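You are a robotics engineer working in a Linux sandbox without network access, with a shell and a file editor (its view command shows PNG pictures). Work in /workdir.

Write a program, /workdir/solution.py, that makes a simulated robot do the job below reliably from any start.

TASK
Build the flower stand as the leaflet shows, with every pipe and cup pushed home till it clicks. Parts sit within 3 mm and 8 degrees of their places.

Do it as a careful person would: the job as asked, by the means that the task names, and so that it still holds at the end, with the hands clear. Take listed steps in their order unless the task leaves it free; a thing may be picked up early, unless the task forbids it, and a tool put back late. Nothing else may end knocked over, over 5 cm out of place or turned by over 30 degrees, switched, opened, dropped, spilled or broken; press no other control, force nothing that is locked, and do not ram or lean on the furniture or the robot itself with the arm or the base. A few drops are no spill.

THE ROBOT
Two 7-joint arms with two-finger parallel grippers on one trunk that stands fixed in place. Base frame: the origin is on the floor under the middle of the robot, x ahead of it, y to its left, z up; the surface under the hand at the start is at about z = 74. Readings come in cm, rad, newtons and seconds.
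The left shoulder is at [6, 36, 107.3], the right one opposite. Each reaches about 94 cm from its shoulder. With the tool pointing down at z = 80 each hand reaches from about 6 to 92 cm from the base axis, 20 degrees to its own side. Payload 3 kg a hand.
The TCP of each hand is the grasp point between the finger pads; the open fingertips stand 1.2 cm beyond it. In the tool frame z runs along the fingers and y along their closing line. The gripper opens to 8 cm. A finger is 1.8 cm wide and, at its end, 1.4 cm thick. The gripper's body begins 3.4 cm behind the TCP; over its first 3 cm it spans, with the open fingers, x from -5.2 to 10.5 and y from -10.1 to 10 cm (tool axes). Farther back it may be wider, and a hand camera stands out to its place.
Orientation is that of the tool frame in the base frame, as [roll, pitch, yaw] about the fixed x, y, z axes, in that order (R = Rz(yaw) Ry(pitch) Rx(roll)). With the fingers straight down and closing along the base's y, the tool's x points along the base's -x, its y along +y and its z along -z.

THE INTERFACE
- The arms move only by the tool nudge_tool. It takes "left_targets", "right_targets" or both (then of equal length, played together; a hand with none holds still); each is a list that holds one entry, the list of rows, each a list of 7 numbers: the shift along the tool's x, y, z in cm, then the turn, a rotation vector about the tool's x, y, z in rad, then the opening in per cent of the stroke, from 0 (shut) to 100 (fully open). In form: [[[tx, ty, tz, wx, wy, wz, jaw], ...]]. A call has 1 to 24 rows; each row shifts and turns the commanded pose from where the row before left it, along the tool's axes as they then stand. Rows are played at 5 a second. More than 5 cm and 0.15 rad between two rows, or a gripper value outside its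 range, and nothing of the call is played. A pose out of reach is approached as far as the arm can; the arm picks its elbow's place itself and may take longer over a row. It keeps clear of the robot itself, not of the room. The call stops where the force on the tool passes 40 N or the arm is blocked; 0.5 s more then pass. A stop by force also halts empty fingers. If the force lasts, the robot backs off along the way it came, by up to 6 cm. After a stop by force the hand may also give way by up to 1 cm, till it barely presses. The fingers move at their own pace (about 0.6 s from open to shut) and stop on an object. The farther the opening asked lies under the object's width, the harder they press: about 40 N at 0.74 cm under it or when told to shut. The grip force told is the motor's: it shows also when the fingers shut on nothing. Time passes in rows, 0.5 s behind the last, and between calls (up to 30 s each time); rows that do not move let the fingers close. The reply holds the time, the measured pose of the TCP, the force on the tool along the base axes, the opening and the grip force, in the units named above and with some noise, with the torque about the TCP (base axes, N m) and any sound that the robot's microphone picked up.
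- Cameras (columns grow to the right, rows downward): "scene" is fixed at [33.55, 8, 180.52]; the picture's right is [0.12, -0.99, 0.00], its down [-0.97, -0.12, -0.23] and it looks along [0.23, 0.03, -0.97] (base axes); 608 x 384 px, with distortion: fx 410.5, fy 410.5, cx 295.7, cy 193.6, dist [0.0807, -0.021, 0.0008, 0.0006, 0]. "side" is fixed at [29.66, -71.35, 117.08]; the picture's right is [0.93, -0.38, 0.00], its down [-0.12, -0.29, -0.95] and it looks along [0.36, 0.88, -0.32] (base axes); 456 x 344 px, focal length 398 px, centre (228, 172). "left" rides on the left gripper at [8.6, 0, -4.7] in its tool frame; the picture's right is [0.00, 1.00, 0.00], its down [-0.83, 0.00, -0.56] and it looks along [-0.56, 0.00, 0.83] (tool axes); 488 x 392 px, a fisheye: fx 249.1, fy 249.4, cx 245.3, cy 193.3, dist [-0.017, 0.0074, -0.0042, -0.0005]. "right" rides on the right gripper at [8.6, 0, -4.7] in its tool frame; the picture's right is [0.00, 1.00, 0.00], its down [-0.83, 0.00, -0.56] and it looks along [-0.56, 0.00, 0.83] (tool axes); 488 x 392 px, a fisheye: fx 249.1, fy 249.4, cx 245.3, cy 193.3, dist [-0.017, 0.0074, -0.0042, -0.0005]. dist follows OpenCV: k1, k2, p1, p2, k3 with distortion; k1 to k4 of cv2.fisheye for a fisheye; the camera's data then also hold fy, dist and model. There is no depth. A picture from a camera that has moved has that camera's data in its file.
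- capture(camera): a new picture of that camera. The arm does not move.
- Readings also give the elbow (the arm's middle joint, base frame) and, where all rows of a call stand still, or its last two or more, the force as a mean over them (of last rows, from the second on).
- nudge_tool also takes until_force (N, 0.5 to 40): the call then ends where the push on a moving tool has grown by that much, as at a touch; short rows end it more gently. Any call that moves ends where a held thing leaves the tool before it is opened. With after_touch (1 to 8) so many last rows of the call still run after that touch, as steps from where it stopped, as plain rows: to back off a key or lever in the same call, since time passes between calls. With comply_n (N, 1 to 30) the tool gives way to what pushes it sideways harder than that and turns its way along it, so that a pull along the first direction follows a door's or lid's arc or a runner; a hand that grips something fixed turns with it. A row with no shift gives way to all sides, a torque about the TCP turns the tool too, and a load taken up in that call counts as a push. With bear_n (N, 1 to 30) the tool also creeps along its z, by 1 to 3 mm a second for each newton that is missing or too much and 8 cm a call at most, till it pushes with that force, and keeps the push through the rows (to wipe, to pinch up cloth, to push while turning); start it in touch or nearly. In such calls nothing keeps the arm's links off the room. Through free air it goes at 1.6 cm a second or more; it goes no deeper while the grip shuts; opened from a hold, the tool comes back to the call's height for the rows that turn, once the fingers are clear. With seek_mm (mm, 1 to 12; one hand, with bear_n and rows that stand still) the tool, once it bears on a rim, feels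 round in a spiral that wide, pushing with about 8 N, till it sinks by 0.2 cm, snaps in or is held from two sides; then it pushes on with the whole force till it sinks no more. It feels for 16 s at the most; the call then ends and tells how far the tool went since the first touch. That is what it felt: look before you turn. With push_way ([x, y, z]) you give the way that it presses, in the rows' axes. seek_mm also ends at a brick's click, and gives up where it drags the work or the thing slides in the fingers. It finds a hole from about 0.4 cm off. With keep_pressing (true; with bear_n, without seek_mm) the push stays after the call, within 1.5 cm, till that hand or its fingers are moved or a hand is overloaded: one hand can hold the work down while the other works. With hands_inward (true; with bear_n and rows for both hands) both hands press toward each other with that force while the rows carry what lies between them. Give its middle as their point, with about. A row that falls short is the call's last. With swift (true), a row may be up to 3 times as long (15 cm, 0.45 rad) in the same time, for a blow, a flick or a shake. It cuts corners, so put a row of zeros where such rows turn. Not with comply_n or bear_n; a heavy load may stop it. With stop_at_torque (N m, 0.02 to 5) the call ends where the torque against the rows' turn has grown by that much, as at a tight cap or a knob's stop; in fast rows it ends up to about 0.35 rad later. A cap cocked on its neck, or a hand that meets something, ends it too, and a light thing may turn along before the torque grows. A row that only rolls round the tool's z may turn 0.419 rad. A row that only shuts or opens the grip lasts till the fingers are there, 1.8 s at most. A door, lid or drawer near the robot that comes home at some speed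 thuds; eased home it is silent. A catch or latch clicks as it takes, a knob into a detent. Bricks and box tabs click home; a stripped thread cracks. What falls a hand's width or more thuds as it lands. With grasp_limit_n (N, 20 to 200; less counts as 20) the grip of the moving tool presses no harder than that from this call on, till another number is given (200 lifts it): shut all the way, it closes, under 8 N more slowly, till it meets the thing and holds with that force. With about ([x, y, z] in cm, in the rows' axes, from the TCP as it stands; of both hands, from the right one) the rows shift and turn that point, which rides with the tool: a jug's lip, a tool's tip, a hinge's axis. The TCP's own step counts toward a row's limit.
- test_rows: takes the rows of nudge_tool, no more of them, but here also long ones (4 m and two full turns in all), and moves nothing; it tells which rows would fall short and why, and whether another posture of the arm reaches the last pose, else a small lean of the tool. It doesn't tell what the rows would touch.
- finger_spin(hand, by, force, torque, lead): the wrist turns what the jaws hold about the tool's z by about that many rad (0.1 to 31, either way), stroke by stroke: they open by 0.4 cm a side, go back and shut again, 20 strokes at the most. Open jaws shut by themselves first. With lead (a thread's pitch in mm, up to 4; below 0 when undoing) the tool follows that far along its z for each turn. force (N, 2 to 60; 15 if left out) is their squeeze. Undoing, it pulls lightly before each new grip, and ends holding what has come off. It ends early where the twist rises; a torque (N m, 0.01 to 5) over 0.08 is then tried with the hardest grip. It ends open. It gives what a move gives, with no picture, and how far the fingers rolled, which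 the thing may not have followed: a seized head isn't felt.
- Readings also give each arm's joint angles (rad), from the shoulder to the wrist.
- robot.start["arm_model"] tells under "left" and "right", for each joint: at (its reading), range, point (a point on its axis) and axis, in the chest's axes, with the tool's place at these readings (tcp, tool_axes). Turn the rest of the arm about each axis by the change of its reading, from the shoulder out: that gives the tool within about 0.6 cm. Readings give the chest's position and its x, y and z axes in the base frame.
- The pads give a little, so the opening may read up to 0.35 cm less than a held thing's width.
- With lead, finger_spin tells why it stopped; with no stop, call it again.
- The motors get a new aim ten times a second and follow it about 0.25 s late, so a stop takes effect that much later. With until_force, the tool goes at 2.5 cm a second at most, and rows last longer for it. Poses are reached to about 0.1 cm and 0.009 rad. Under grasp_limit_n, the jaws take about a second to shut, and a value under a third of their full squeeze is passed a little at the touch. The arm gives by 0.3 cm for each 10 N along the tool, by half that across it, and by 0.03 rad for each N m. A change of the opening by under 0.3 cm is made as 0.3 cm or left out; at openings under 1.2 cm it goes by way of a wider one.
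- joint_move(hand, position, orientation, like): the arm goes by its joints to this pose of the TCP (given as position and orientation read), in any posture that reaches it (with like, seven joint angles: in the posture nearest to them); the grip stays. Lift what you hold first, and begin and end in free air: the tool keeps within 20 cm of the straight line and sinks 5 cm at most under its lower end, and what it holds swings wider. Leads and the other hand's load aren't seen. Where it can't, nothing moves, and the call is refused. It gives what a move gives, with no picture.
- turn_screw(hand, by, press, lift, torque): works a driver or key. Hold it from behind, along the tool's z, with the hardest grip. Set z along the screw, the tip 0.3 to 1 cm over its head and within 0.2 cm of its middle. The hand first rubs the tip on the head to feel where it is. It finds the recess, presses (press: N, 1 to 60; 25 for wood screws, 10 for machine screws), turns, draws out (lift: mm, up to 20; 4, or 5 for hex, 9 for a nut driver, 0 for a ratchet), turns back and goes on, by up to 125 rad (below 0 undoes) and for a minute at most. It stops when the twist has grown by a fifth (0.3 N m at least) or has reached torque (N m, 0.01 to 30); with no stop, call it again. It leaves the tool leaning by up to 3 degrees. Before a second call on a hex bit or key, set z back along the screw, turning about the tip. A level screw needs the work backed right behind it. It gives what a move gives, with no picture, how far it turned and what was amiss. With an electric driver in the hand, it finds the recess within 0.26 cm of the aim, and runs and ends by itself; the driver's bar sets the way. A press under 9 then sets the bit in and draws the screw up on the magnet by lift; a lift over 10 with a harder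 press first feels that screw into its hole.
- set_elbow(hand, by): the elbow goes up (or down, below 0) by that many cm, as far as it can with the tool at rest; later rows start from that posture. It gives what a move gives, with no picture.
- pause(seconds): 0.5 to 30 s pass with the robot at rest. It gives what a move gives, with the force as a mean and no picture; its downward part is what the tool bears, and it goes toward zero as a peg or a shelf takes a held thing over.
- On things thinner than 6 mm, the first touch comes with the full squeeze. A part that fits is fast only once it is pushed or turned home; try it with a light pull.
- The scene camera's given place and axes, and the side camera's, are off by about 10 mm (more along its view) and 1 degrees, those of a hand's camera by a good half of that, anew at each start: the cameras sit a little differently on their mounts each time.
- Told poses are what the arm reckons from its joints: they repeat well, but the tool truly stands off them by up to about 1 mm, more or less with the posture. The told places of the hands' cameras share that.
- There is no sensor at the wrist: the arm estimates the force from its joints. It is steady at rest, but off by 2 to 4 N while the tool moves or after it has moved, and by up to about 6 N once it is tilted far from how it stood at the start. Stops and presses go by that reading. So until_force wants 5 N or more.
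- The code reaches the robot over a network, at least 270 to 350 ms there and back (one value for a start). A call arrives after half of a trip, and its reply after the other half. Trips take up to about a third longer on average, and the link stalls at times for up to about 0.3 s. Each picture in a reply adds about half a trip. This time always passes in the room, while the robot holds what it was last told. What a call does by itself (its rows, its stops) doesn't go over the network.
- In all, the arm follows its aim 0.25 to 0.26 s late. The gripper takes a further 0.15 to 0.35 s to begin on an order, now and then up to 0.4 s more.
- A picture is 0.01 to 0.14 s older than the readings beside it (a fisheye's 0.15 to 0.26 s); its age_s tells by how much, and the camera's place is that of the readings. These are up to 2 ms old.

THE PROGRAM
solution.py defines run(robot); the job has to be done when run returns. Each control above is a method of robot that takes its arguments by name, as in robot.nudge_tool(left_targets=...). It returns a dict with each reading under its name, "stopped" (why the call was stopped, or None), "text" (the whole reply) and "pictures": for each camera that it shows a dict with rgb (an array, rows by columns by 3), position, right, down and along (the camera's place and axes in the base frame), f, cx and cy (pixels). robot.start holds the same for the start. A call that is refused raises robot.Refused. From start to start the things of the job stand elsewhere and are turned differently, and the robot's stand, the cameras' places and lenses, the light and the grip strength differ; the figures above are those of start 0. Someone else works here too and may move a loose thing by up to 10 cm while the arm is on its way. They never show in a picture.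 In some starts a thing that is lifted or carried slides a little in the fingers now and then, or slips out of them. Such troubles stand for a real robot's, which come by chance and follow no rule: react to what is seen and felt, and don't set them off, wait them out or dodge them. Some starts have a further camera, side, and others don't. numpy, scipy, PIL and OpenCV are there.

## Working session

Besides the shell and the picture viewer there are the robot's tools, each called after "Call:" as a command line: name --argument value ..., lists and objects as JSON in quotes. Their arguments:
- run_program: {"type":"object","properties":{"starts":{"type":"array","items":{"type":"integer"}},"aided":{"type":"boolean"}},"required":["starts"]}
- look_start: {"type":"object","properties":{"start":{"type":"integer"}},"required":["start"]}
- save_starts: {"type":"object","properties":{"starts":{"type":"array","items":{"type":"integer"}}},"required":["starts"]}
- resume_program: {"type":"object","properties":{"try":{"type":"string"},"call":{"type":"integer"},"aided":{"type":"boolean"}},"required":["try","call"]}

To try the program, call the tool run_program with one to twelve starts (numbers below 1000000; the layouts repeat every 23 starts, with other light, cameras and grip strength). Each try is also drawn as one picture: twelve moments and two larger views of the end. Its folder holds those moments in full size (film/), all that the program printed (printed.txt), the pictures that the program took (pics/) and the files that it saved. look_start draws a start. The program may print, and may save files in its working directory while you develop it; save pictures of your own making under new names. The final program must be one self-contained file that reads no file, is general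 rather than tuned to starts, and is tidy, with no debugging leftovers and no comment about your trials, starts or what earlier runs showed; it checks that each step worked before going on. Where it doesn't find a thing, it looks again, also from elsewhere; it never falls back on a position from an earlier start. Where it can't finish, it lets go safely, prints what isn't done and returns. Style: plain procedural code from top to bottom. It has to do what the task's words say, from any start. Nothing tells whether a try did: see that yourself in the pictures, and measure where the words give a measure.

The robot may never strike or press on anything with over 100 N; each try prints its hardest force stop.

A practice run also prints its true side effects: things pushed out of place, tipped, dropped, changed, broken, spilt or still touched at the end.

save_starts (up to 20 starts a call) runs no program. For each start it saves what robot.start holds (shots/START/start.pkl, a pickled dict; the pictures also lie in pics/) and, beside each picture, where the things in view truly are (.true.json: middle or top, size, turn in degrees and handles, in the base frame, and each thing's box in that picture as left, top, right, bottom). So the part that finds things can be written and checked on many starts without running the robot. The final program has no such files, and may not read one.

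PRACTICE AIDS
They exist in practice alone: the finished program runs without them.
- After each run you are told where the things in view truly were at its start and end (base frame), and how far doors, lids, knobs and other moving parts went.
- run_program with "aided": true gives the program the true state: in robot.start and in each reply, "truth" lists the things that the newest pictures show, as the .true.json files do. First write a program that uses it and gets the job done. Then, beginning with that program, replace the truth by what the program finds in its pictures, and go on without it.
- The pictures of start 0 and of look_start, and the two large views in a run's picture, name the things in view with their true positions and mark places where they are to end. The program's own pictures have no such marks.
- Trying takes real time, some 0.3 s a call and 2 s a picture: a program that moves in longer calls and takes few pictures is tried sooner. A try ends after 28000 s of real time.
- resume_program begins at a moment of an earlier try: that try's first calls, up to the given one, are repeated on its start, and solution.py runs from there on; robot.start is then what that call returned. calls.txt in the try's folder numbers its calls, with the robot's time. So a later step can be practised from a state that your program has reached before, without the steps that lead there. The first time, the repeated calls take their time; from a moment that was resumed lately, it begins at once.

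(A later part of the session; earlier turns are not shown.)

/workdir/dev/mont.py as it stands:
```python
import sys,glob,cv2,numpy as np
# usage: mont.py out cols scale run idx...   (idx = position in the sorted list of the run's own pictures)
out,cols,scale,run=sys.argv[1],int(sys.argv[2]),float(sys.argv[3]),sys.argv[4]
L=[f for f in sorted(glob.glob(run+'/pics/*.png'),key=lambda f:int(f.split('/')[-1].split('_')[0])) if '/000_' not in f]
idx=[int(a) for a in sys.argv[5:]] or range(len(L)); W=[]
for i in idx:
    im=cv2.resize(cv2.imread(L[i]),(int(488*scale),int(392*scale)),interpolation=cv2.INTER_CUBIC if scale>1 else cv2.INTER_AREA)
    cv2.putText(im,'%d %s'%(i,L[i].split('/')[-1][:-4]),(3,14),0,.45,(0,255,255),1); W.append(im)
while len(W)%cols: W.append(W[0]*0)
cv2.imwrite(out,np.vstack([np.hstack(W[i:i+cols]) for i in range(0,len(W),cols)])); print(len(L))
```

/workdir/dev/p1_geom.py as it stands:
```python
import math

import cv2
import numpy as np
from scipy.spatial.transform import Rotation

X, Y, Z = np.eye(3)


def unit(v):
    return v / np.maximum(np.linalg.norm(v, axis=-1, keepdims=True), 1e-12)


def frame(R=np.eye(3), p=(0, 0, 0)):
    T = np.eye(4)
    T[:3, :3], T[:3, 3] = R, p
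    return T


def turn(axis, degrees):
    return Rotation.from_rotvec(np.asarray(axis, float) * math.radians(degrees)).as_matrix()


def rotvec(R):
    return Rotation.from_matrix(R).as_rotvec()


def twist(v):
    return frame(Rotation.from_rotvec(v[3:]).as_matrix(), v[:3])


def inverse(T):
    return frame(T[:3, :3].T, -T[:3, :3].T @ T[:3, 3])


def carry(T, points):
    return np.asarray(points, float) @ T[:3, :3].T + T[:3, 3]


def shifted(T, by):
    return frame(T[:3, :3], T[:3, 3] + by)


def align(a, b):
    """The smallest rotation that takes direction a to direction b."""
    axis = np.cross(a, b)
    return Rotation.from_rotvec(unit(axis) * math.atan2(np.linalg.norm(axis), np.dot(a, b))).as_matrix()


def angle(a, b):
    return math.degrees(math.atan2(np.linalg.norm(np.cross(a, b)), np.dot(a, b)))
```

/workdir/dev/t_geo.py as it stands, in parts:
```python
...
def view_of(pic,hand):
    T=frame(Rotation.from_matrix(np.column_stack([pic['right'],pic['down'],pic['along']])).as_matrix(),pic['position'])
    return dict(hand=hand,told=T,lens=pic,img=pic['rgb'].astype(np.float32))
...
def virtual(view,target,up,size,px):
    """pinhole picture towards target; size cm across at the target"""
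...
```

Call:
run_program --starts '[12,13,14,15,16,17,18,19,20,21,22]' --aided true

```text
start 12: the program ran to its end; ended at 13 s after 12 calls; force stops 0; side effects: none; picture: runs/010_start12/film.png
truly, at the start (base frame, cm): five-way pipe hub middle [36.3, 9.7, 77.2], turned -81.0 degrees; iron ring weight middle [66.8, -3.9, 75.9], turned 15.0 degrees; stand leg middle [44.0, 31.6, 76.6], turned 0.0 degrees; stand leg middle [50.2, 31.6, 76.6], turned 0.0 degrees; stand leg middle [56.4, 31.6, 76.6], turned 0.0 degrees; stand leg middle [62.6, 31.6, 76.6], turned 0.0 degrees; grey upright pipe middle [53.8, 11.3, 76.1], turned -63.0 degrees; pipe fork middle [66.0, -20.9, 78.9], turned -90.0 degrees; long thick riser middle [39.1, 2.3, 75.9], turned -122.0 degrees; short thin riser middle [51.6, -36.9, 75.0], turned -105.0 degrees; wide flower cup middle [46.8, -10.3, 77.5], turned -75.0 degrees; narrow flower cup middle [53.7, 1.3, 76.4], turned 61.0 degrees; notched wooden rest middle [53.3, 28.2, 75.6], turned -90.0 degrees; drilled wooden block middle [56.0, -22.0, 75.7], turned -90.0 degrees; pipe work board middle [56.0, 5.0, 74.4], turned -90.0 degrees
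truly, at the end (base frame, cm): five-way pipe hub middle [36.3, 9.7, 77.2], turned -81.0 degrees; iron ring weight middle [66.8, -3.9, 75.9], turned 15.0 degrees; stand leg middle [44.0, 31.6, 76.6], turned 0.0 degrees; stand leg middle [50.2, 31.6, 76.6], turned 0.0 degrees; stand leg middle [56.4, 31.6, 76.6], turned 0.0 degrees; stand leg middle [62.6, 31.6, 76.6], turned 0.0 degrees; grey upright pipe middle [53.8, 11.3, 76.1], turned -63.0 degrees; pipe fork middle [66.0, -20.9, 78.9], turned -90.0 degrees; long thick riser middle [39.1, 2.3, 75.9], turned -122.0 degrees; short thin riser middle [51.6, -36.9, 75.0], turned -105.0 degrees; wide flower cup middle [46.8, -10.3, 77.5], turned -75.0 degrees; narrow flower cup middle [53.7, 1.3, 76.4], turned 61.0 degrees; pipe work board middle [56.0, 5.0, 74.4], turned -90.0 degrees; drilled wooden block middle [56.0, -22.0, 75.7], turned -90.0 degrees; red lead middle [66.7, -49.5, 74.3]; flower stand leaflet middle [85.6, 2.6, 87.3], turned -87.0 degrees

start 13: the program ran to its end; ended at 13 s after 12 calls; force stops 0; side effects: none; picture: runs/010_start13/film.png
truly, at the start (base frame, cm): five-way pipe hub middle [65.0, 2.2, 77.7], turned 120.0 degrees; iron ring weight middle [78.6, -0.5, 75.9], turned 0.0 degrees; stand leg middle [54.0, 16.6, 76.6], turned 0.0 degrees; stand leg middle [60.2, 16.6, 76.6], turned 0.0 degrees; stand leg middle [66.4, 16.6, 76.6], turned 0.0 degrees; stand leg middle [72.6, 16.6, 76.6], turned 0.0 degrees; grey upright pipe middle [57.1, -7.6, 76.1], turned -3.0 degrees; pipe fork middle [84.2, -34.4, 76.2], turned 36.0 degrees; long thick riser middle [63.2, -17.1, 76.1], turned -34.0 degrees; short thin riser middle [46.7, -28.0, 75.0], turned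 -170.0 degrees; wide flower cup middle [55.1, -20.3, 77.5], turned -66.0 degrees; narrow flower cup middle [48.1, -35.4, 76.0], turned -88.0 degrees; notched wooden rest middle [63.3, 13.2, 75.6], turned -90.0 degrees; drilled wooden block middle [66.0, -37.0, 75.7], turned -90.0 degrees; pipe work board middle [66.0, -10.0, 74.4], turned -90.0 degrees
truly, at the end (base frame, cm): five-way pipe hub middle [65.0, 2.2, 77.7], turned 120.0 degrees; iron ring weight middle [78.6, -0.5, 75.9], turned 0.0 degrees; stand leg middle [54.0, 16.6, 76.6], turned 0.0 degrees; stand leg middle [60.2, 16.6, 76.6], turned 0.0 degrees; stand leg middle [66.4, 16.6, 76.6], turned 0.0 degrees; stand leg middle [72.6, 16.6, 76.6], turned 0.0 degrees; grey upright pipe middle [57.1, -7.6, 76.1], turned -3.0 degrees; pipe fork middle [84.2, -34.4, 76.2], turned 36.0 degrees; long thick riser middle [63.2, -17.1, 76.1], turned -34.0 degrees; short thin riser middle [46.7, -28.0, 75.0], turned -170.0 degrees; wide flower cup middle [55.1, -20.3, 77.5], turned -66.0 degrees; narrow flower cup middle [48.1, -35.4, 76.0], turned -88.0 degrees; pipe work board middle [66.0, -10.0, 74.4], turned -90.0 degrees; drilled wooden block middle [66.0, -37.0, 75.7], turned -90.0 degrees; red lead middle [76.7, -64.5, 74.3]; notched wooden rest middle [63.3, 13.2, 75.6], turned -90.0 degrees

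start 14: the program ran to its end; ended at 12 s after 12 calls; force stops 0; side effects: none; picture: runs/010_start14/film.png
truly, at the start (base frame, cm): five-way pipe hub middle [57.8, -0.6, 77.7], turned -124.0 degrees; iron ring weight middle [73.3, 7.5, 75.9], turned -165.0 degrees; stand leg middle [49.0, 21.6, 76.6], turned 0.0 degrees; stand leg middle [55.2, 21.6, 76.6], turned 0.0 degrees; stand leg middle [61.4, 21.6, 76.6], turned 0.0 degrees; stand leg middle [67.6, 21.6, 76.6], turned 0.0 degrees; grey upright pipe middle [45.9, 7.8, 76.1], turned -4.0 degrees; pipe fork middle [71.0, -30.9, 78.9], turned -90.0 degrees; long thick riser middle [44.2, -23.2, 75.9], turned 142.0 degrees; short thin riser middle [49.6, -10.3, 75.9], turned -82.0 degrees; wide flower cup middle [68.6, -46.4, 75.9], turned -147.0 degrees; narrow flower cup middle [48.9, -18.1, 76.4], turned 35.0 degrees; notched wooden rest middle [58.3, 18.2, 75.6], turned -90.0 degrees; drilled wooden block middle [61.0, -32.0, 75.7], turned -90.0 degrees; pipe work board middle [61.0, -5.0, 74.4], turned -90.0 degrees
truly, at the end (base frame, cm): five-way pipe hub middle [57.8, -0.6, 77.7], turned -124.0 degrees; iron ring weight middle [73.3, 7.5, 75.9], turned -165.0 degrees; stand leg middle [49.0, 21.6, 76.6], turned 0.0 degrees; stand leg middle [55.2, 21.6, 76.6], turned 0.0 degrees; stand leg middle [61.4, 21.6, 76.6], turned 0.0 degrees; stand leg middle [67.6, 21.6, 76.6], turned 0.0 degrees; grey upright pipe middle [45.9, 7.8, 76.1], turned -4.0 degrees; pipe fork middle [71.0, -30.9, 78.9], turned -90.0 degrees; long thick riser middle [44.2, -23.2, 75.9], turned 142.0 degrees; short thin riser middle [49.6, -10.3, 75.9], turned -82.0 degrees; wide flower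 cup middle [68.6, -46.4, 75.9], turned -147.0 degrees; narrow flower cup middle [48.9, -18.1, 76.4], turned 35.0 degrees; pipe work board middle [61.0, -5.0, 74.4], turned -90.0 degrees; drilled wooden block middle [61.0, -32.0, 75.7], turned -90.0 degrees; red lead middle [71.7, -59.5, 74.3]; notched wooden rest middle [58.3, 18.2, 75.6], turned -90.0 degrees

start 15: the program ran to its end; ended at 12 s after 12 calls; force stops 0; side effects: none; picture: runs/010_start15/film.png
truly, at the start (base frame, cm): five-way pipe hub middle [65.8, -8.0, 77.7], turned -130.0 degrees; iron ring weight middle [82.1, -3.8, 75.9], turned -146.0 degrees; stand leg middle [59.0, 16.6, 76.6], turned 0.0 degrees; stand leg middle [65.2, 16.6, 76.6], turned 0.0 degrees; stand leg middle [71.4, 16.6, 76.6], turned 0.0 degrees; stand leg middle [77.6, 16.6, 76.6], turned 0.0 degrees; grey upright pipe middle [59.7, -16.6, 76.1], turned 64.0 degrees; pipe fork middle [80.4, -26.2, 78.9], turned 103.0 degrees; long thick riser middle [58.3, -50.6, 75.7], turned -25.0 degrees; short thin riser middle [54.1, -18.5, 75.7], turned -71.0 degrees; wide flower cup middle [79.9, -51.5, 75.9], turned -180.0 degrees; narrow flower cup middle [68.1, -24.3, 76.4], turned 153.0 degrees; notched wooden rest middle [68.3, 13.2, 75.6], turned -90.0 degrees; drilled wooden block middle [71.0, -37.0, 75.7], turned -90.0 degrees; pipe work board middle [71.0, -10.0, 74.4], turned -90.0 degrees
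truly, at the end (base frame, cm): five-way pipe hub middle [65.8, -8.0, 77.7], turned -130.0 degrees; iron ring weight middle [82.1, -3.8, 75.9], turned -146.0 degrees; stand leg middle [59.0, 16.6, 76.6], turned 0.0 degrees; stand leg middle [65.2, 16.6, 76.6], turned 0.0 degrees; stand leg middle [71.4, 16.6, 76.6], turned 0.0 degrees; stand leg middle [77.6, 16.6, 76.6], turned 0.0 degrees; grey upright pipe middle [59.7, -16.6, 76.1], turned 64.0 degrees; pipe fork middle [80.4, -26.2, 78.9], turned 103.0 degrees; long thick riser middle [58.3, -50.6, 75.7], turned -25.0 degrees; short thin riser middle [54.1, -18.5, 75.7], turned -71.0 degrees; wide flower cup middle [79.9, -51.5, 75.9], turned -180.0 degrees; narrow flower cup middle [68.1, -24.3, 76.4], turned 153.0 degrees; pipe work board middle [71.0, -10.0, 74.4], turned -90.0 degrees; drilled wooden block middle [71.0, -37.0, 75.7], turned -90.0 degrees; red lead middle [81.7, -64.5, 74.3]; notched wooden rest middle [68.3, 13.2, 75.6], turned -90.0 degrees

start 16: the program ran to its end; ended at 12 s after 12 calls; force stops 0; side effects: none; picture: runs/010_start16/film.png
truly, at the start (base frame, cm): five-way pipe hub middle [62.8, 6.0, 77.7], turned 86.0 degrees; iron ring weight middle [75.1, -1.6, 75.9], turned 156.0 degrees; stand leg middle [54.0, 26.6, 76.6], turned 0.0 degrees; stand leg middle [60.2, 26.6, 76.6], turned 0.0 degrees; stand leg middle [66.4, 26.6, 76.6], turned 0.0 degrees; stand leg middle [72.6, 26.6, 76.6], turned 0.0 degrees; grey upright pipe middle [53.3, -2.6, 76.1], turned 35.0 degrees; pipe fork middle [79.9, -19.8, 78.9], turned -105.0 degrees; long thick riser middle [46.4, -12.1, 75.2], turned 171.0 degrees; short thin riser middle [62.5, -14.8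, 75.9], turned 99.0 degrees; wide flower cup middle [49.8, 7.5, 77.5], turned 73.0 degrees; narrow flower cup middle [67.7, -40.8, 75.5], turned -23.0 degrees; drilled wooden block middle [66.0, -27.0, 75.7], turned -90.0 degrees; notched wooden rest middle [63.3, 23.2, 75.6], turned -90.0 degrees; pipe work board middle [66.0, 0.0, 74.4], turned -90.0 degrees
truly, at the end (base frame, cm): five-way pipe hub middle [62.8, 6.0, 77.7], turned 86.0 degrees; iron ring weight middle [75.1, -1.6, 75.9], turned 156.0 degrees; stand leg middle [54.0, 26.6, 76.6], turned 0.0 degrees; stand leg middle [60.2, 26.6, 76.6], turned 0.0 degrees; stand leg middle [66.4, 26.6, 76.6], turned 0.0 degrees; stand leg middle [72.6, 26.6, 76.6], turned 0.0 degrees; grey upright pipe middle [53.3, -2.6, 76.1], turned 35.0 degrees; pipe fork middle [79.9, -19.8, 78.9], turned -105.0 degrees; long thick riser middle [46.4, -12.1, 75.2], turned 171.0 degrees; short thin riser middle [62.5, -14.8, 75.9], turned 99.0 degrees; wide flower cup middle [49.8, 7.5, 77.5], turned 73.0 degrees; narrow flower cup middle [67.7, -40.8, 75.5], turned -23.0 degrees; pipe work board middle [66.0, 0.0, 74.4], turned -90.0 degrees; drilled wooden block middle [66.0, -27.0, 75.7], turned -90.0 degrees; red lead middle [76.7, -54.5, 74.3]; notched wooden rest middle [63.3, 23.2, 75.6], turned -90.0 degrees

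start 17: the program ran to its end; ended at 14 s after 12 calls; force stops 0; side effects: none; picture: runs/010_start17/film.png
truly, at the start (base frame, cm): five-way pipe hub middle [71.9, -2.3, 77.7], turned 8.0 degrees; iron ring weight middle [83.1, 1.0, 75.9], turned 136.0 degrees; stand leg middle [59.0, 26.6, 76.6], turned 0.0 degrees; stand leg middle [65.2, 26.6, 76.6], turned 0.0 degrees; stand leg middle [71.4, 26.6, 76.6], turned 0.0 degrees; stand leg middle [77.6, 26.6, 76.6], turned 0.0 degrees; grey upright pipe middle [64.6, -14.3, 76.1], turned 56.0 degrees; pipe fork middle [85.4, -12.3, 76.3], turned 91.0 degrees; long thick riser middle [54.6, -41.4, 75.2], turned -161.0 degrees; short thin riser middle [57.9, -0.3, 75.9], turned 119.0 degrees; wide flower cup middle [56.9, -44.1, 76.6], turned -179.0 degrees; narrow flower cup middle [67.2, -8.8, 76.4], turned -7.0 degrees; drilled wooden block middle [71.0, -27.0, 75.7], turned -90.0 degrees; notched wooden rest middle [68.3, 23.2, 75.6], turned -90.0 degrees; pipe work board middle [71.0, 0.0, 74.4], turned -90.0 degrees
truly, at the end (base frame, cm): five-way pipe hub middle [71.9, -2.3, 77.7], turned 8.0 degrees; iron ring weight middle [83.1, 1.0, 75.9], turned 136.0 degrees; stand leg middle [59.0, 26.6, 76.6], turned 0.0 degrees; stand leg middle [65.2, 26.6, 76.6], turned 0.0 degrees; stand leg middle [71.4, 26.6, 76.6], turned 0.0 degrees; stand leg middle [77.6, 26.6, 76.6], turned 0.0 degrees; grey upright pipe middle [64.6, -14.3, 76.1], turned 56.0 degrees; pipe fork middle [85.4, -12.3, 76.3], turned 91.0 degrees; long thick riser middle [54.6, -41.4, 75.2], turned -161.0 degrees; short thin riser middle [57.9, -0.3, 75.9], turned 119.0 degrees; wide flower cup middle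 [56.9, -44.1, 76.6], turned -179.0 degrees; narrow flower cup middle [67.2, -8.8, 76.4], turned -7.0 degrees; pipe work board middle [71.0, 0.0, 74.4], turned -90.0 degrees; drilled wooden block middle [71.0, -27.0, 75.7], turned -90.0 degrees; red lead middle [81.7, -54.5, 74.3]; notched wooden rest middle [68.3, 23.2, 75.6], turned -90.0 degrees

start 18: the program ran to its end; ended at 14 s after 12 calls; force stops 0; side effects: none; picture: runs/010_start18/film.png
truly, at the start (base frame, cm): five-way pipe hub middle [67.0, 17.3, 77.7], turned -89.0 degrees; iron ring weight middle [86.8, 7.2, 75.9], turned 17.0 degrees; stand leg middle [64.0, 36.6, 76.6], turned 0.0 degrees; stand leg middle [70.2, 36.6, 76.6], turned 0.0 degrees; stand leg middle [76.4, 36.6, 76.6], turned 0.0 degrees; stand leg middle [82.6, 36.6, 76.6], turned 0.0 degrees; grey upright pipe middle [58.1, -20.7, 75.8], turned 129.0 degrees; pipe fork middle [87.7, -3.8, 76.3], turned -34.0 degrees; long thick riser middle [59.7, -7.3, 76.0], turned -94.0 degrees; short thin riser middle [59.2, -14.0, 75.9], turned -130.0 degrees; wide flower cup middle [63.6, -33.4, 76.6], turned -59.0 degrees; narrow flower cup middle [67.3, -0.5, 76.4], turned 164.0 degrees; notched wooden rest middle [73.3, 33.2, 75.6], turned -90.0 degrees; pipe work board middle [76.0, 10.0, 74.4], turned -90.0 degrees; drilled wooden block middle [76.0, -17.0, 75.7], turned -90.0 degrees
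truly, at the end (base frame, cm): five-way pipe hub middle [67.0, 17.3, 77.7], turned -89.0 degrees; iron ring weight middle [86.8, 7.2, 75.9], turned 17.0 degrees; stand leg middle [64.0, 36.6, 76.6], turned 0.0 degrees; stand leg middle [70.2, 36.6, 76.6], turned 0.0 degrees; stand leg middle [76.4, 36.6, 76.6], turned 0.0 degrees; stand leg middle [82.6, 36.6, 76.6], turned 0.0 degrees; grey upright pipe middle [58.1, -20.7, 75.8], turned 129.0 degrees; pipe fork middle [87.7, -3.8, 76.3], turned -34.0 degrees; long thick riser middle [59.7, -7.3, 76.0], turned -94.0 degrees; short thin riser middle [59.2, -14.0, 75.9], turned -130.0 degrees; wide flower cup middle [63.6, -33.4, 76.6], turned -59.0 degrees; narrow flower cup middle [67.3, -0.5, 76.4], turned 164.0 degrees; pipe work board middle [76.0, 10.0, 74.4], turned -90.0 degrees; drilled wooden block middle [76.0, -17.0, 75.7], turned -90.0 degrees; red lead middle [86.7, -44.5, 74.3]; notched wooden rest middle [73.3, 33.2, 75.6], turned -90.0 degrees

start 19: the program ran to its end; ended at 13 s after 12 calls; force stops 0; side effects: none; picture: runs/010_start19/film.png
truly, at the start (base frame, cm): five-way pipe hub middle [68.0, 2.8, 77.7], turned -4.0 degrees; iron ring weight middle [78.9, -0.2, 75.9], turned -22.0 degrees; stand leg middle [59.0, 31.6, 76.6], turned 0.0 degrees; stand leg middle [65.2, 31.6, 76.6], turned 0.0 degrees; stand leg middle [71.4, 31.6, 76.6], turned 0.0 degrees; stand leg middle [77.6, 31.6, 76.6], turned 0.0 degrees; grey upright pipe middle [54.9, -5.3, 76.1], turned -65.0 degrees; pipe fork middle [87.1, -26.9, 78.9], turned 44.0 degrees; long thick riser middle [65.0, -9.2, 76.1], turned -24.0 degrees; short thin riser middle [69.4, -35.6, 75.0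], turned -79.0 degrees; wide flower cup middle [57.2, -24.0, 77.5], turned -59.0 degrees; narrow flower cup middle [55.3, -13.2, 76.4], turned 165.0 degrees; notched wooden rest middle [68.3, 28.2, 75.6], turned -90.0 degrees; drilled wooden block middle [71.0, -22.0, 75.7], turned -90.0 degrees; pipe work board middle [71.0, 5.0, 74.4], turned -90.0 degrees; red lead middle [81.7, -49.5, 74.3]
truly, at the end (base frame, cm): five-way pipe hub middle [68.0, 2.8, 77.7], turned -4.0 degrees; iron ring weight middle [78.9, -0.2, 75.9], turned -22.0 degrees; stand leg middle [59.0, 31.6, 76.6], turned 0.0 degrees; stand leg middle [65.2, 31.6, 76.6], turned 0.0 degrees; stand leg middle [71.4, 31.6, 76.6], turned 0.0 degrees; stand leg middle [77.6, 31.6, 76.6], turned 0.0 degrees; grey upright pipe middle [54.9, -5.3, 76.1], turned -65.0 degrees; pipe fork middle [87.1, -26.9, 78.9], turned 44.0 degrees; long thick riser middle [65.0, -9.2, 76.1], turned -24.0 degrees; short thin riser middle [69.4, -35.6, 75.0], turned -79.0 degrees; wide flower cup middle [57.2, -24.0, 77.5], turned -59.0 degrees; narrow flower cup middle [55.3, -13.2, 76.4], turned 165.0 degrees; pipe work board middle [71.0, 5.0, 74.4], turned -90.0 degrees; drilled wooden block middle [71.0, -22.0, 75.7], turned -90.0 degrees; red lead middle [81.7, -49.5, 74.3]; notched wooden rest middle [68.3, 28.2, 75.6], turned -90.0 degrees

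start 20: the program ran to its end; ended at 13 s after 12 calls; force stops 0; side effects: none; picture: runs/010_start20/film.png
truly, at the start (base frame, cm): five-way pipe hub middle [64.0, 3.5, 77.7], turned -6.0 degrees; iron ring weight middle [79.4, 21.4, 75.7], turned -130.0 degrees; stand leg middle [49.0, 16.6, 76.6], turned 0.0 degrees; stand leg middle [55.2, 16.6, 76.6], turned 0.0 degrees; stand leg middle [61.4, 16.6, 76.6], turned 0.0 degrees; stand leg middle [67.6, 16.6, 76.6], turned 0.0 degrees; grey upright pipe middle [51.8, -10.4, 76.1], turned 34.0 degrees; pipe fork middle [76.6, -42.0, 78.9], turned 79.0 degrees; long thick riser middle [44.6, -16.1, 75.9], turned 73.0 degrees; short thin riser middle [43.1, -42.5, 75.6], turned 114.0 degrees; wide flower cup middle [58.3, -19.6, 77.5], turned 1.0 degrees; narrow flower cup middle [70.6, -50.9, 75.5], turned -104.0 degrees; drilled wooden block middle [61.0, -37.0, 75.7], turned -90.0 degrees; notched wooden rest middle [58.3, 13.2, 75.6], turned -90.0 degrees; pipe work board middle [61.0, -10.0, 74.4], turned -90.0 degrees; red lead middle [71.7, -64.5, 74.3]
truly, at the end (base frame, cm): five-way pipe hub middle [64.0, 3.5, 77.7], turned -6.0 degrees; iron ring weight middle [79.4, 21.4, 75.7], turned -130.0 degrees; stand leg middle [49.0, 16.6, 76.6], turned 0.0 degrees; stand leg middle [55.2, 16.6, 76.6], turned 0.0 degrees; stand leg middle [61.4, 16.6, 76.6], turned 0.0 degrees; stand leg middle [67.6, 16.6, 76.6], turned 0.0 degrees; grey upright pipe middle [51.8, -10.4, 76.1], turned 34.0 degrees; pipe fork middle [76.6, -42.0, 78.9], turned 79.0 degrees; long thick riser middle [44.6, -16.1, 75.9], turned 73.0 degrees; short thin riser middle [43.1, -42.5, 75.6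], turned 114.0 degrees; wide flower cup middle [58.3, -19.6, 77.5], turned 1.0 degrees; narrow flower cup middle [70.6, -50.9, 75.5], turned -104.0 degrees; pipe work board middle [61.0, -10.0, 74.4], turned -90.0 degrees; drilled wooden block middle [61.0, -37.0, 75.7], turned -90.0 degrees; red lead middle [71.7, -64.5, 74.3]; notched wooden rest middle [58.3, 13.2, 75.6], turned -90.0 degrees

start 21: the program ran to its end; ended at 16 s after 12 calls; force stops 0; side effects: none; picture: runs/010_start21/film.png
truly, at the start (base frame, cm): five-way pipe hub middle [51.6, 23.2, 77.3], turned 114.0 degrees; iron ring weight middle [85.4, 43.0, 75.9], turned 152.0 degrees; stand leg middle [59.0, 36.6, 76.6], turned 0.0 degrees; stand leg middle [65.2, 36.6, 76.6], turned 0.0 degrees; stand leg middle [71.4, 36.6, 76.6], turned 0.0 degrees; stand leg middle [77.6, 36.6, 76.6], turned 0.0 degrees; grey upright pipe middle [56.0, -13.3, 76.1], turned -14.0 degrees; pipe fork middle [81.5, -2.5, 76.3], turned 163.0 degrees; long thick riser middle [71.7, 11.3, 76.1], turned -1.0 degrees; short thin riser middle [55.9, -23.8, 75.9], turned 128.0 degrees; wide flower cup middle [59.8, 5.6, 77.5], turned 86.0 degrees; narrow flower cup middle [67.2, 6.8, 76.4], turned 57.0 degrees; drilled wooden block middle [71.0, -17.0, 75.7], turned -90.0 degrees; pipe work board middle [71.0, 10.0, 74.4], turned -90.0 degrees
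truly, at the end (base frame, cm): five-way pipe hub middle [51.6, 23.2, 77.3], turned 114.0 degrees; iron ring weight middle [85.4, 43.0, 75.9], turned 152.0 degrees; stand leg middle [59.0, 36.6, 76.6], turned 0.0 degrees; stand leg middle [65.2, 36.6, 76.6], turned 0.0 degrees; stand leg middle [71.4, 36.6, 76.6], turned 0.0 degrees; stand leg middle [77.6, 36.6, 76.6], turned 0.0 degrees; grey upright pipe middle [56.0, -13.3, 76.1], turned -14.0 degrees; pipe fork middle [81.5, -2.5, 76.3], turned 163.0 degrees; long thick riser middle [71.7, 11.3, 76.1], turned -1.0 degrees; short thin riser middle [55.9, -23.8, 75.9], turned 128.0 degrees; wide flower cup middle [59.8, 5.6, 77.5], turned 86.0 degrees; narrow flower cup middle [67.2, 6.8, 76.4], turned 57.0 degrees; pipe work board middle [71.0, 10.0, 74.4], turned -90.0 degrees; drilled wooden block middle [71.0, -17.0, 75.7], turned -90.0 degrees; red lead middle [81.7, -44.5, 74.3]; notched wooden rest middle [68.3, 33.2, 75.6], turned -90.0 degrees

start 22: the program ran to its end; ended at 12 s after 12 calls; force stops 0; side effects: none; picture: runs/010_start22/film.png
truly, at the start (base frame, cm): five-way pipe hub middle [60.9, 3.0, 77.7], turned -172.0 degrees; iron ring weight middle [72.2, 5.2, 75.9], turned -8.0 degrees; stand leg middle [49.0, 21.6, 76.6], turned 0.0 degrees; stand leg middle [55.2, 21.6, 76.6], turned 0.0 degrees; stand leg middle [61.4, 21.6, 76.6], turned 0.0 degrees; stand leg middle [67.6, 21.6, 76.6], turned 0.0 degrees; grey upright pipe middle [46.0, -36.5, 76.1], turned -171.0 degrees; pipe fork middle [71.1, -15.3, 76.3], turned -21.0 degrees; long thick riser middle [58.9, -48.0, 75.2], turned -128.0 degrees; short thin riser middle [53.2, -49.1, 75.0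], turned -82.0 degrees; wide flower cup middle [57.0, -16.4, 77.5], turned -33.0 degrees; narrow flower cup middle [45.7, -18.8, 76.4], turned 35.0 degrees; notched wooden rest middle [58.3, 18.2, 75.6], turned -90.0 degrees; pipe work board middle [61.0, -5.0, 74.4], turned -90.0 degrees; drilled wooden block middle [61.0, -32.0, 75.7], turned -90.0 degrees
truly, at the end (base frame, cm): five-way pipe hub middle [60.9, 3.0, 77.7], turned -172.0 degrees; iron ring weight middle [72.2, 5.2, 75.9], turned -8.0 degrees; stand leg middle [49.0, 21.6, 76.6], turned 0.0 degrees; stand leg middle [55.2, 21.6, 76.6], turned 0.0 degrees; stand leg middle [61.4, 21.6, 76.6], turned 0.0 degrees; stand leg middle [67.6, 21.6, 76.6], turned 0.0 degrees; grey upright pipe middle [46.0, -36.5, 76.1], turned -171.0 degrees; pipe fork middle [71.1, -15.3, 76.3], turned -21.0 degrees; long thick riser middle [58.9, -48.0, 75.2], turned -128.0 degrees; short thin riser middle [53.2, -49.1, 75.0], turned -82.0 degrees; wide flower cup middle [57.0, -16.4, 77.5], turned -33.0 degrees; narrow flower cup middle [45.7, -18.8, 76.4], turned 35.0 degrees; pipe work board middle [61.0, -5.0, 74.4], turned -90.0 degrees; drilled wooden block middle [61.0, -32.0, 75.7], turned -90.0 degrees; red lead middle [71.7, -59.5, 74.3]; notched wooden rest middle [58.3, 18.2, 75.6], turned -90.0 degrees
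```

```bash
cd /workdir; python3 - <<'E'
import pickle,cv2,numpy as np
W=[]
for s in range(12,23):
    L=pickle.load(open(f'runs/010_start{s}/log.pkl','rb'))
    im=L[5][3]['pictures']['right']['rgb'][...,::-1].copy(); cv2.putText(im,str(s),(3,20),0,.7,(0,255,255),2); W.append(im)
W.append(L[3][3]['pictures']['right']['rgb'][...,::-1])
cv2.imwrite('tmp/m.png',np.vstack([np.hstack(W[i:i+4]) for i in range(0,12,4)]))
E
```

```text
(no output)
```

View /workdir/tmp/m.png

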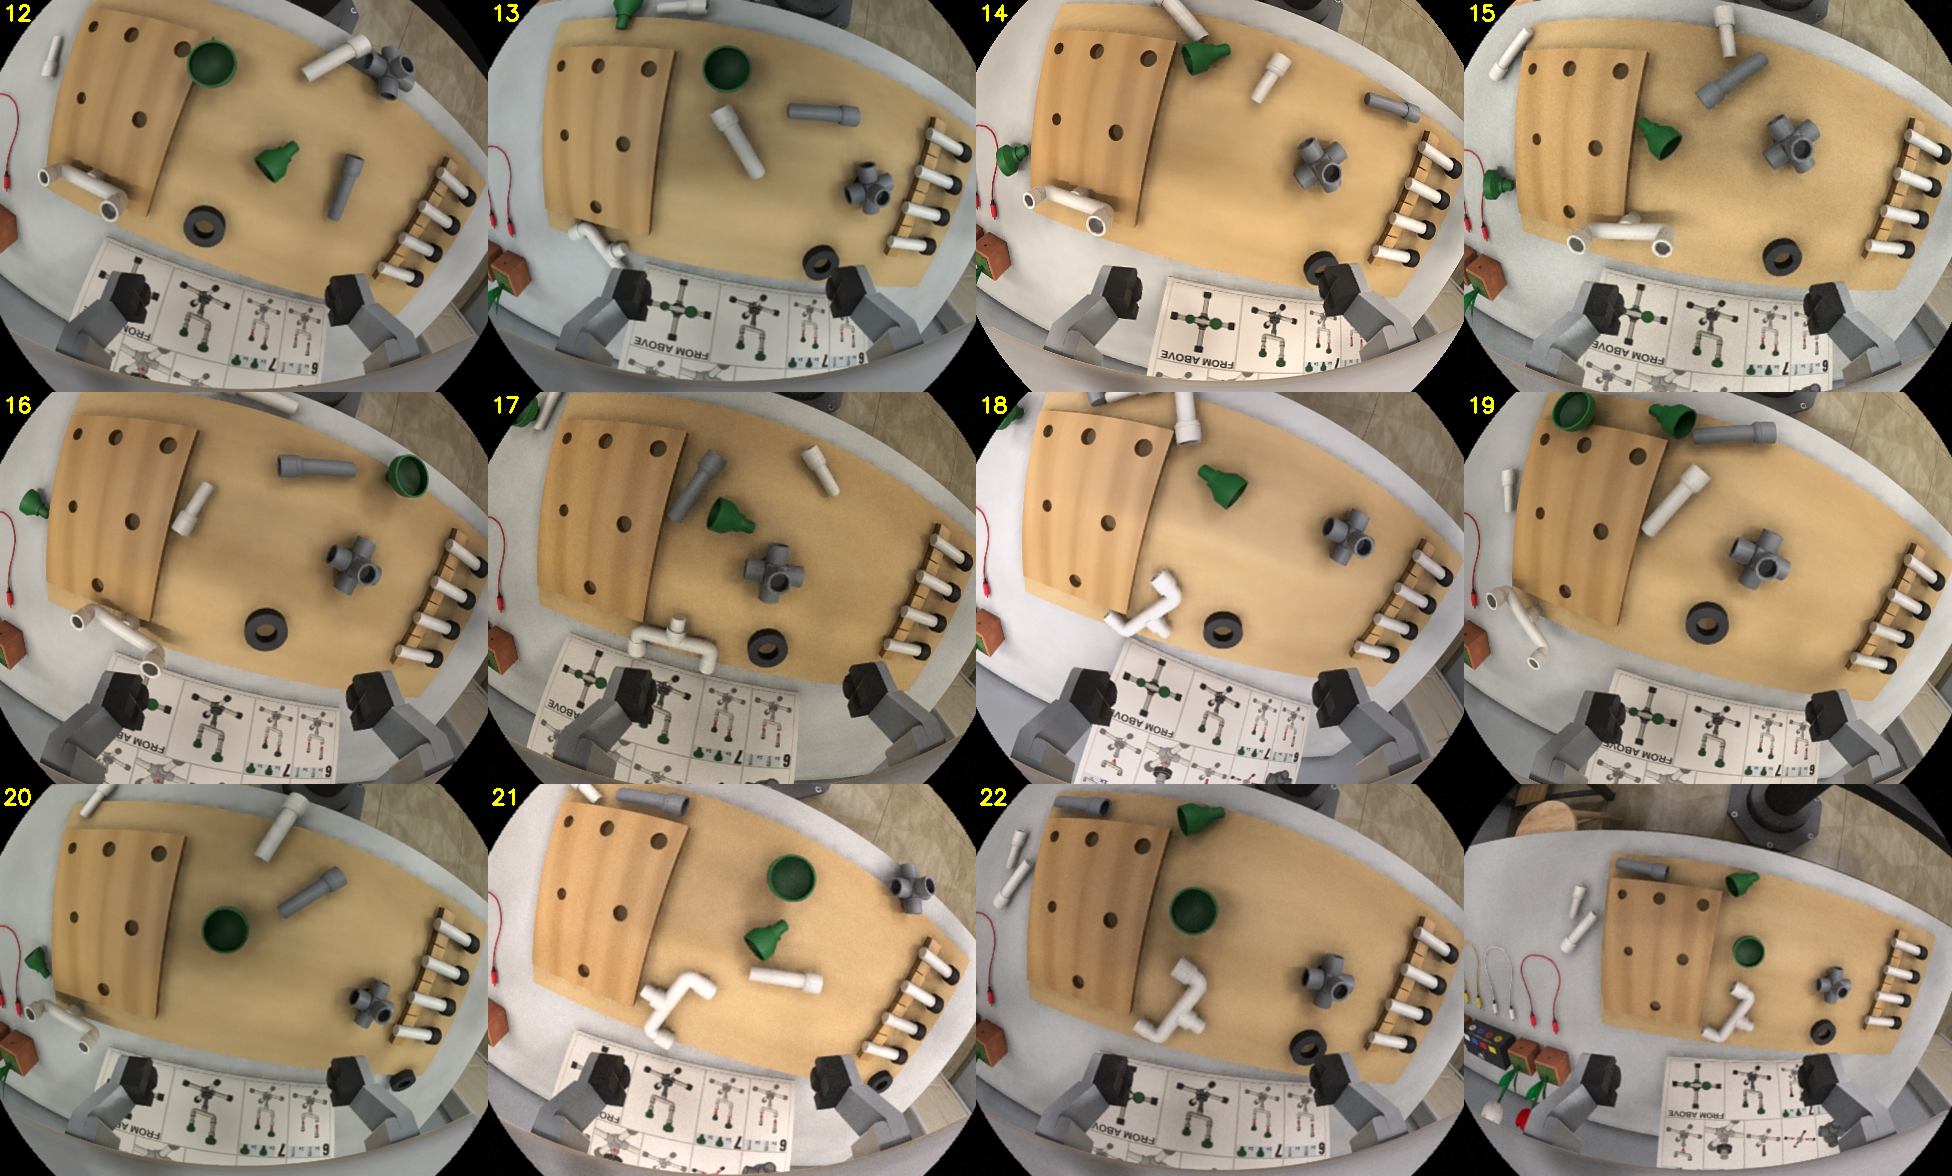

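```bash
cd /workdir; python3 - <<'E'
import pickle
for r in ['008_start69','008_start46','008_start23','008_start0','006_start0','006_start23','004_start0','005_start0']:
    try: L=pickle.load(open(f'runs/{r}/log.pkl','rb'))
    except Exception as e: print(r,e); continue
    print(r,[(i,l[0],l[1][0]) for i,l in enumerate(L)])
E
python3 dev/mont.py tmp/m.png 3 1.3 runs/008_start69
```

```text
008_start69 [(0, 'fork', 'r'), (1, 'fork', 'r'), (2, 'fork', 'l'), (3, 'fork', 'l'), (4, 'fork', 'l'), (5, 'fork', 'l')]
008_start46 [(0, 'cup', 'l'), (1, 'pre', 'l'), (2, 'pre', 'l'), (3, 'pre', 'l'), (4, 'pre', 'l'), (5, 'pre', 'l'), (6, 'pre', 'l'), (7, 'pre', 'l'), (8, 'pre', 'l'), (9, 'pre', 'l'), (10, 'pre', 'l')]
008_start23 [(0, 'up', 'r'), (1, 'up', 'r'), (2, 'pre', 'r')]
008_start0 [(0, 'leg', 'l'), (1, 'leg', 'l'), (2, 'leg', 'l'), (3, 'pre', 'l'), (4, 'in', 'l'), (5, 'in', 'l')]
006_start0 [(0, 'leg', 'l'), (1, 'leg', 'l'), (2, 'leg', 'l'), (3, 'pre', 'l'), (4, 'pre', 'r'), (5, 'in', 'l'), (6, 'in', 'l')]
006_start23 [(0, 'up', 'r'), (1, 'up', 'r'), (2, 'up', 'r')]
004_start0 [(0, 'leaf', 'l'), (1, 'leaf', 'l'), (2, 'leaf', 'l'), (3, 'back', 'l'), (4, 'leg', 'l'), (5, 'leg', 'l'), (6, 'back', 'l'), (7, 'hub', 'r'), (8, 'hub', 'r'), (9, 'upright', 'r'), (10, 'upright', 'r'), (11, 'narrow', 'r'), (12, 'narrow', 'r'), (13, 'fork', 'r'), (14, 'fork', 'r'), (15, 'long', 'r'), (16, 'long', 'r'), (17, 'wide', 'r'), (18, 'wide', 'r'), (19, 'short', 'r'), (20, 'short', 'r')]
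005_start0 [(0, 'settle', 'r'), (1, 'settle', 'r'), (2, 'settle', 'r'), (3, 'jaw', 'r'), (4, 'jaw', 'r'), (5, 'jaw', 'r'), (6, 'hand', 'l'), (7, 'hand', 'l'), (8, 'hand', 'l'), (9, 'hand', 'l'), (10, 'hand', 'l')]
6
```

View /workdir/tmp/m.png

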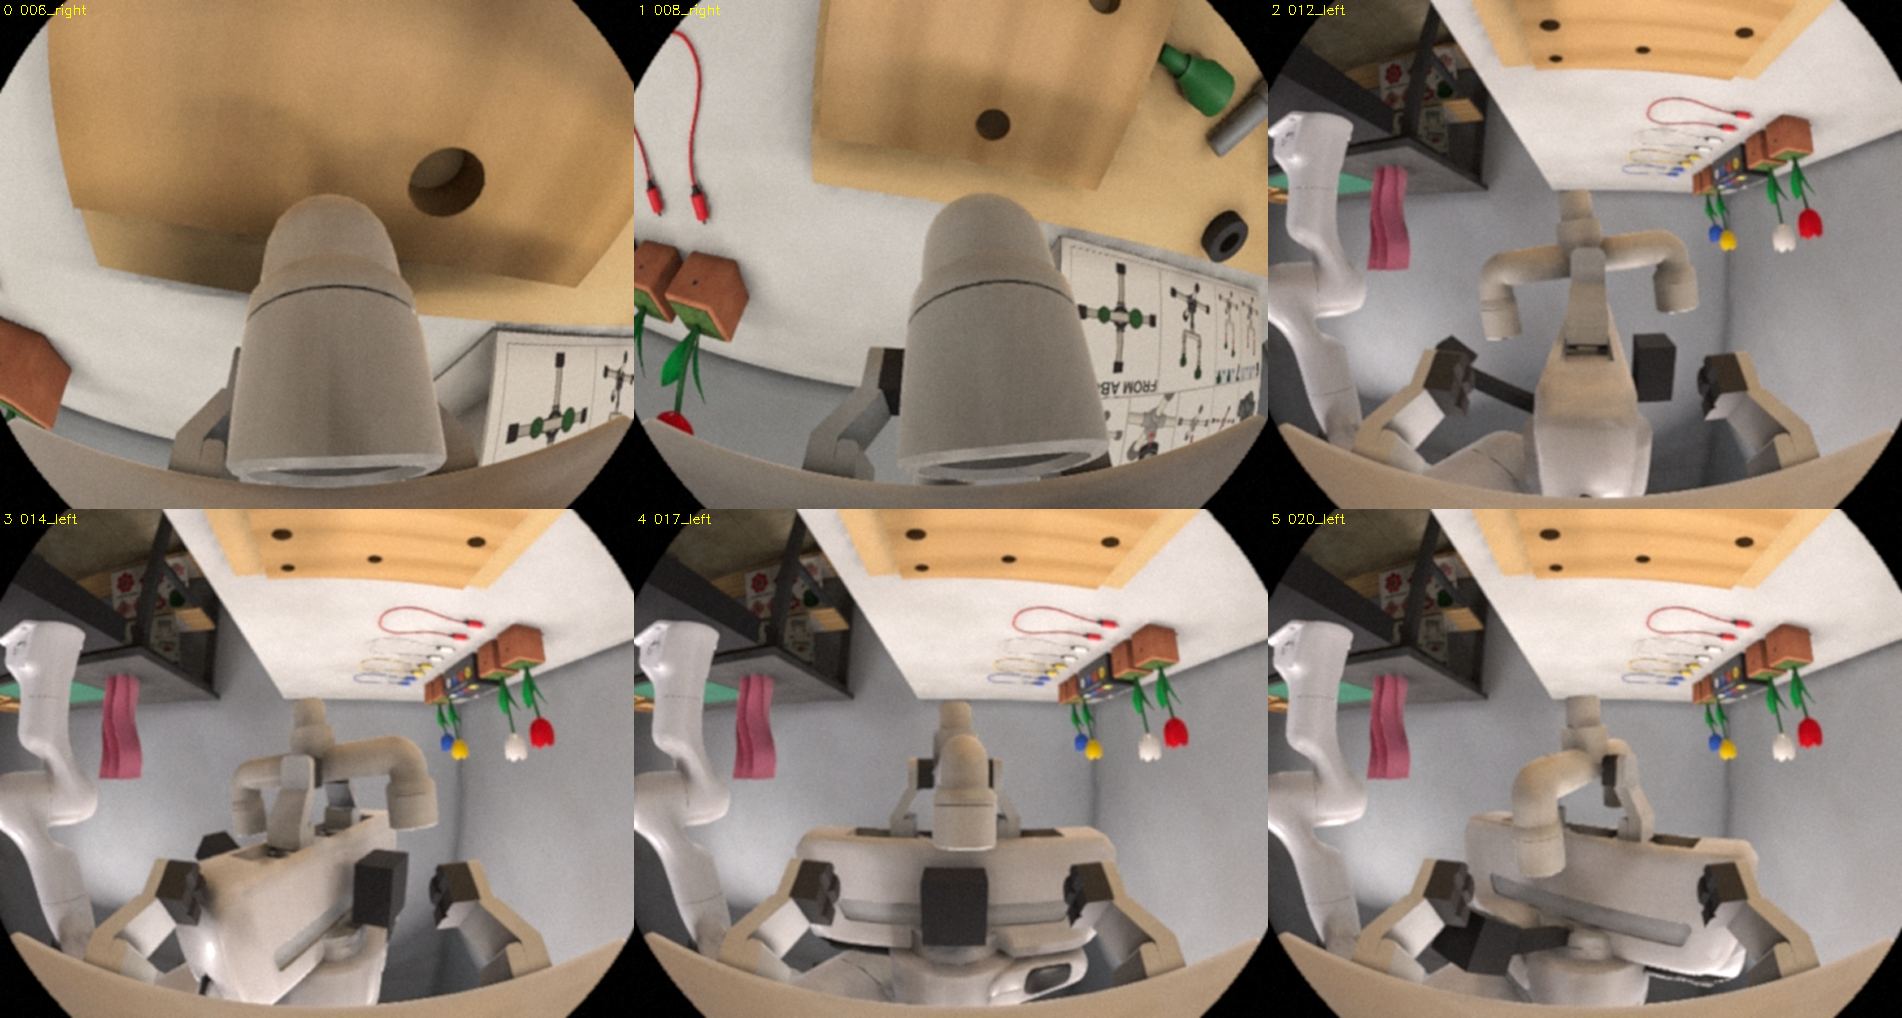

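```bash
cd /workdir; cat > dev/t_z.py <<'E'
exec(open('/workdir/dev/t_geo.py').read().split("if __name__")[0])
L=pickle.load(open('/workdir/runs/008_start69/log.pkl','rb')); out=[]
for l in (L[2],L[3],L[5]):
    v=view_of(l[3]['pictures']['left'],'left'); v['T']=v['told']; p=np.array(l[2]['right_position'])
    im,to=virtual(v,p+[0,0,0.3],Z,16,640); im=cv2.convertScaleAbs(im,alpha=1.8,beta=-80); out.append(im)
for s,c,i in ((17,[85.4,-12.3,76.3],5),(22,[71.1,-15.3,76.3],5),(21,[81.5,-2.5,76.3],5)):
    l=pickle.load(open(f'/workdir/runs/010_start{s}/log.pkl','rb'))[i]
    v=view_of(l[3]['pictures'][l[1]],l[1]); v['T']=v['told']
    im,to=virtual(v,np.array(c),X,16,640); out.append(im)
cv2.imwrite('/workdir/tmp/m.png',np.vstack([np.hstack(out[:3]),np.hstack(out[3:])])[...,::-1])
E
python3 dev/t_z.py
```

```text
(no output)
```

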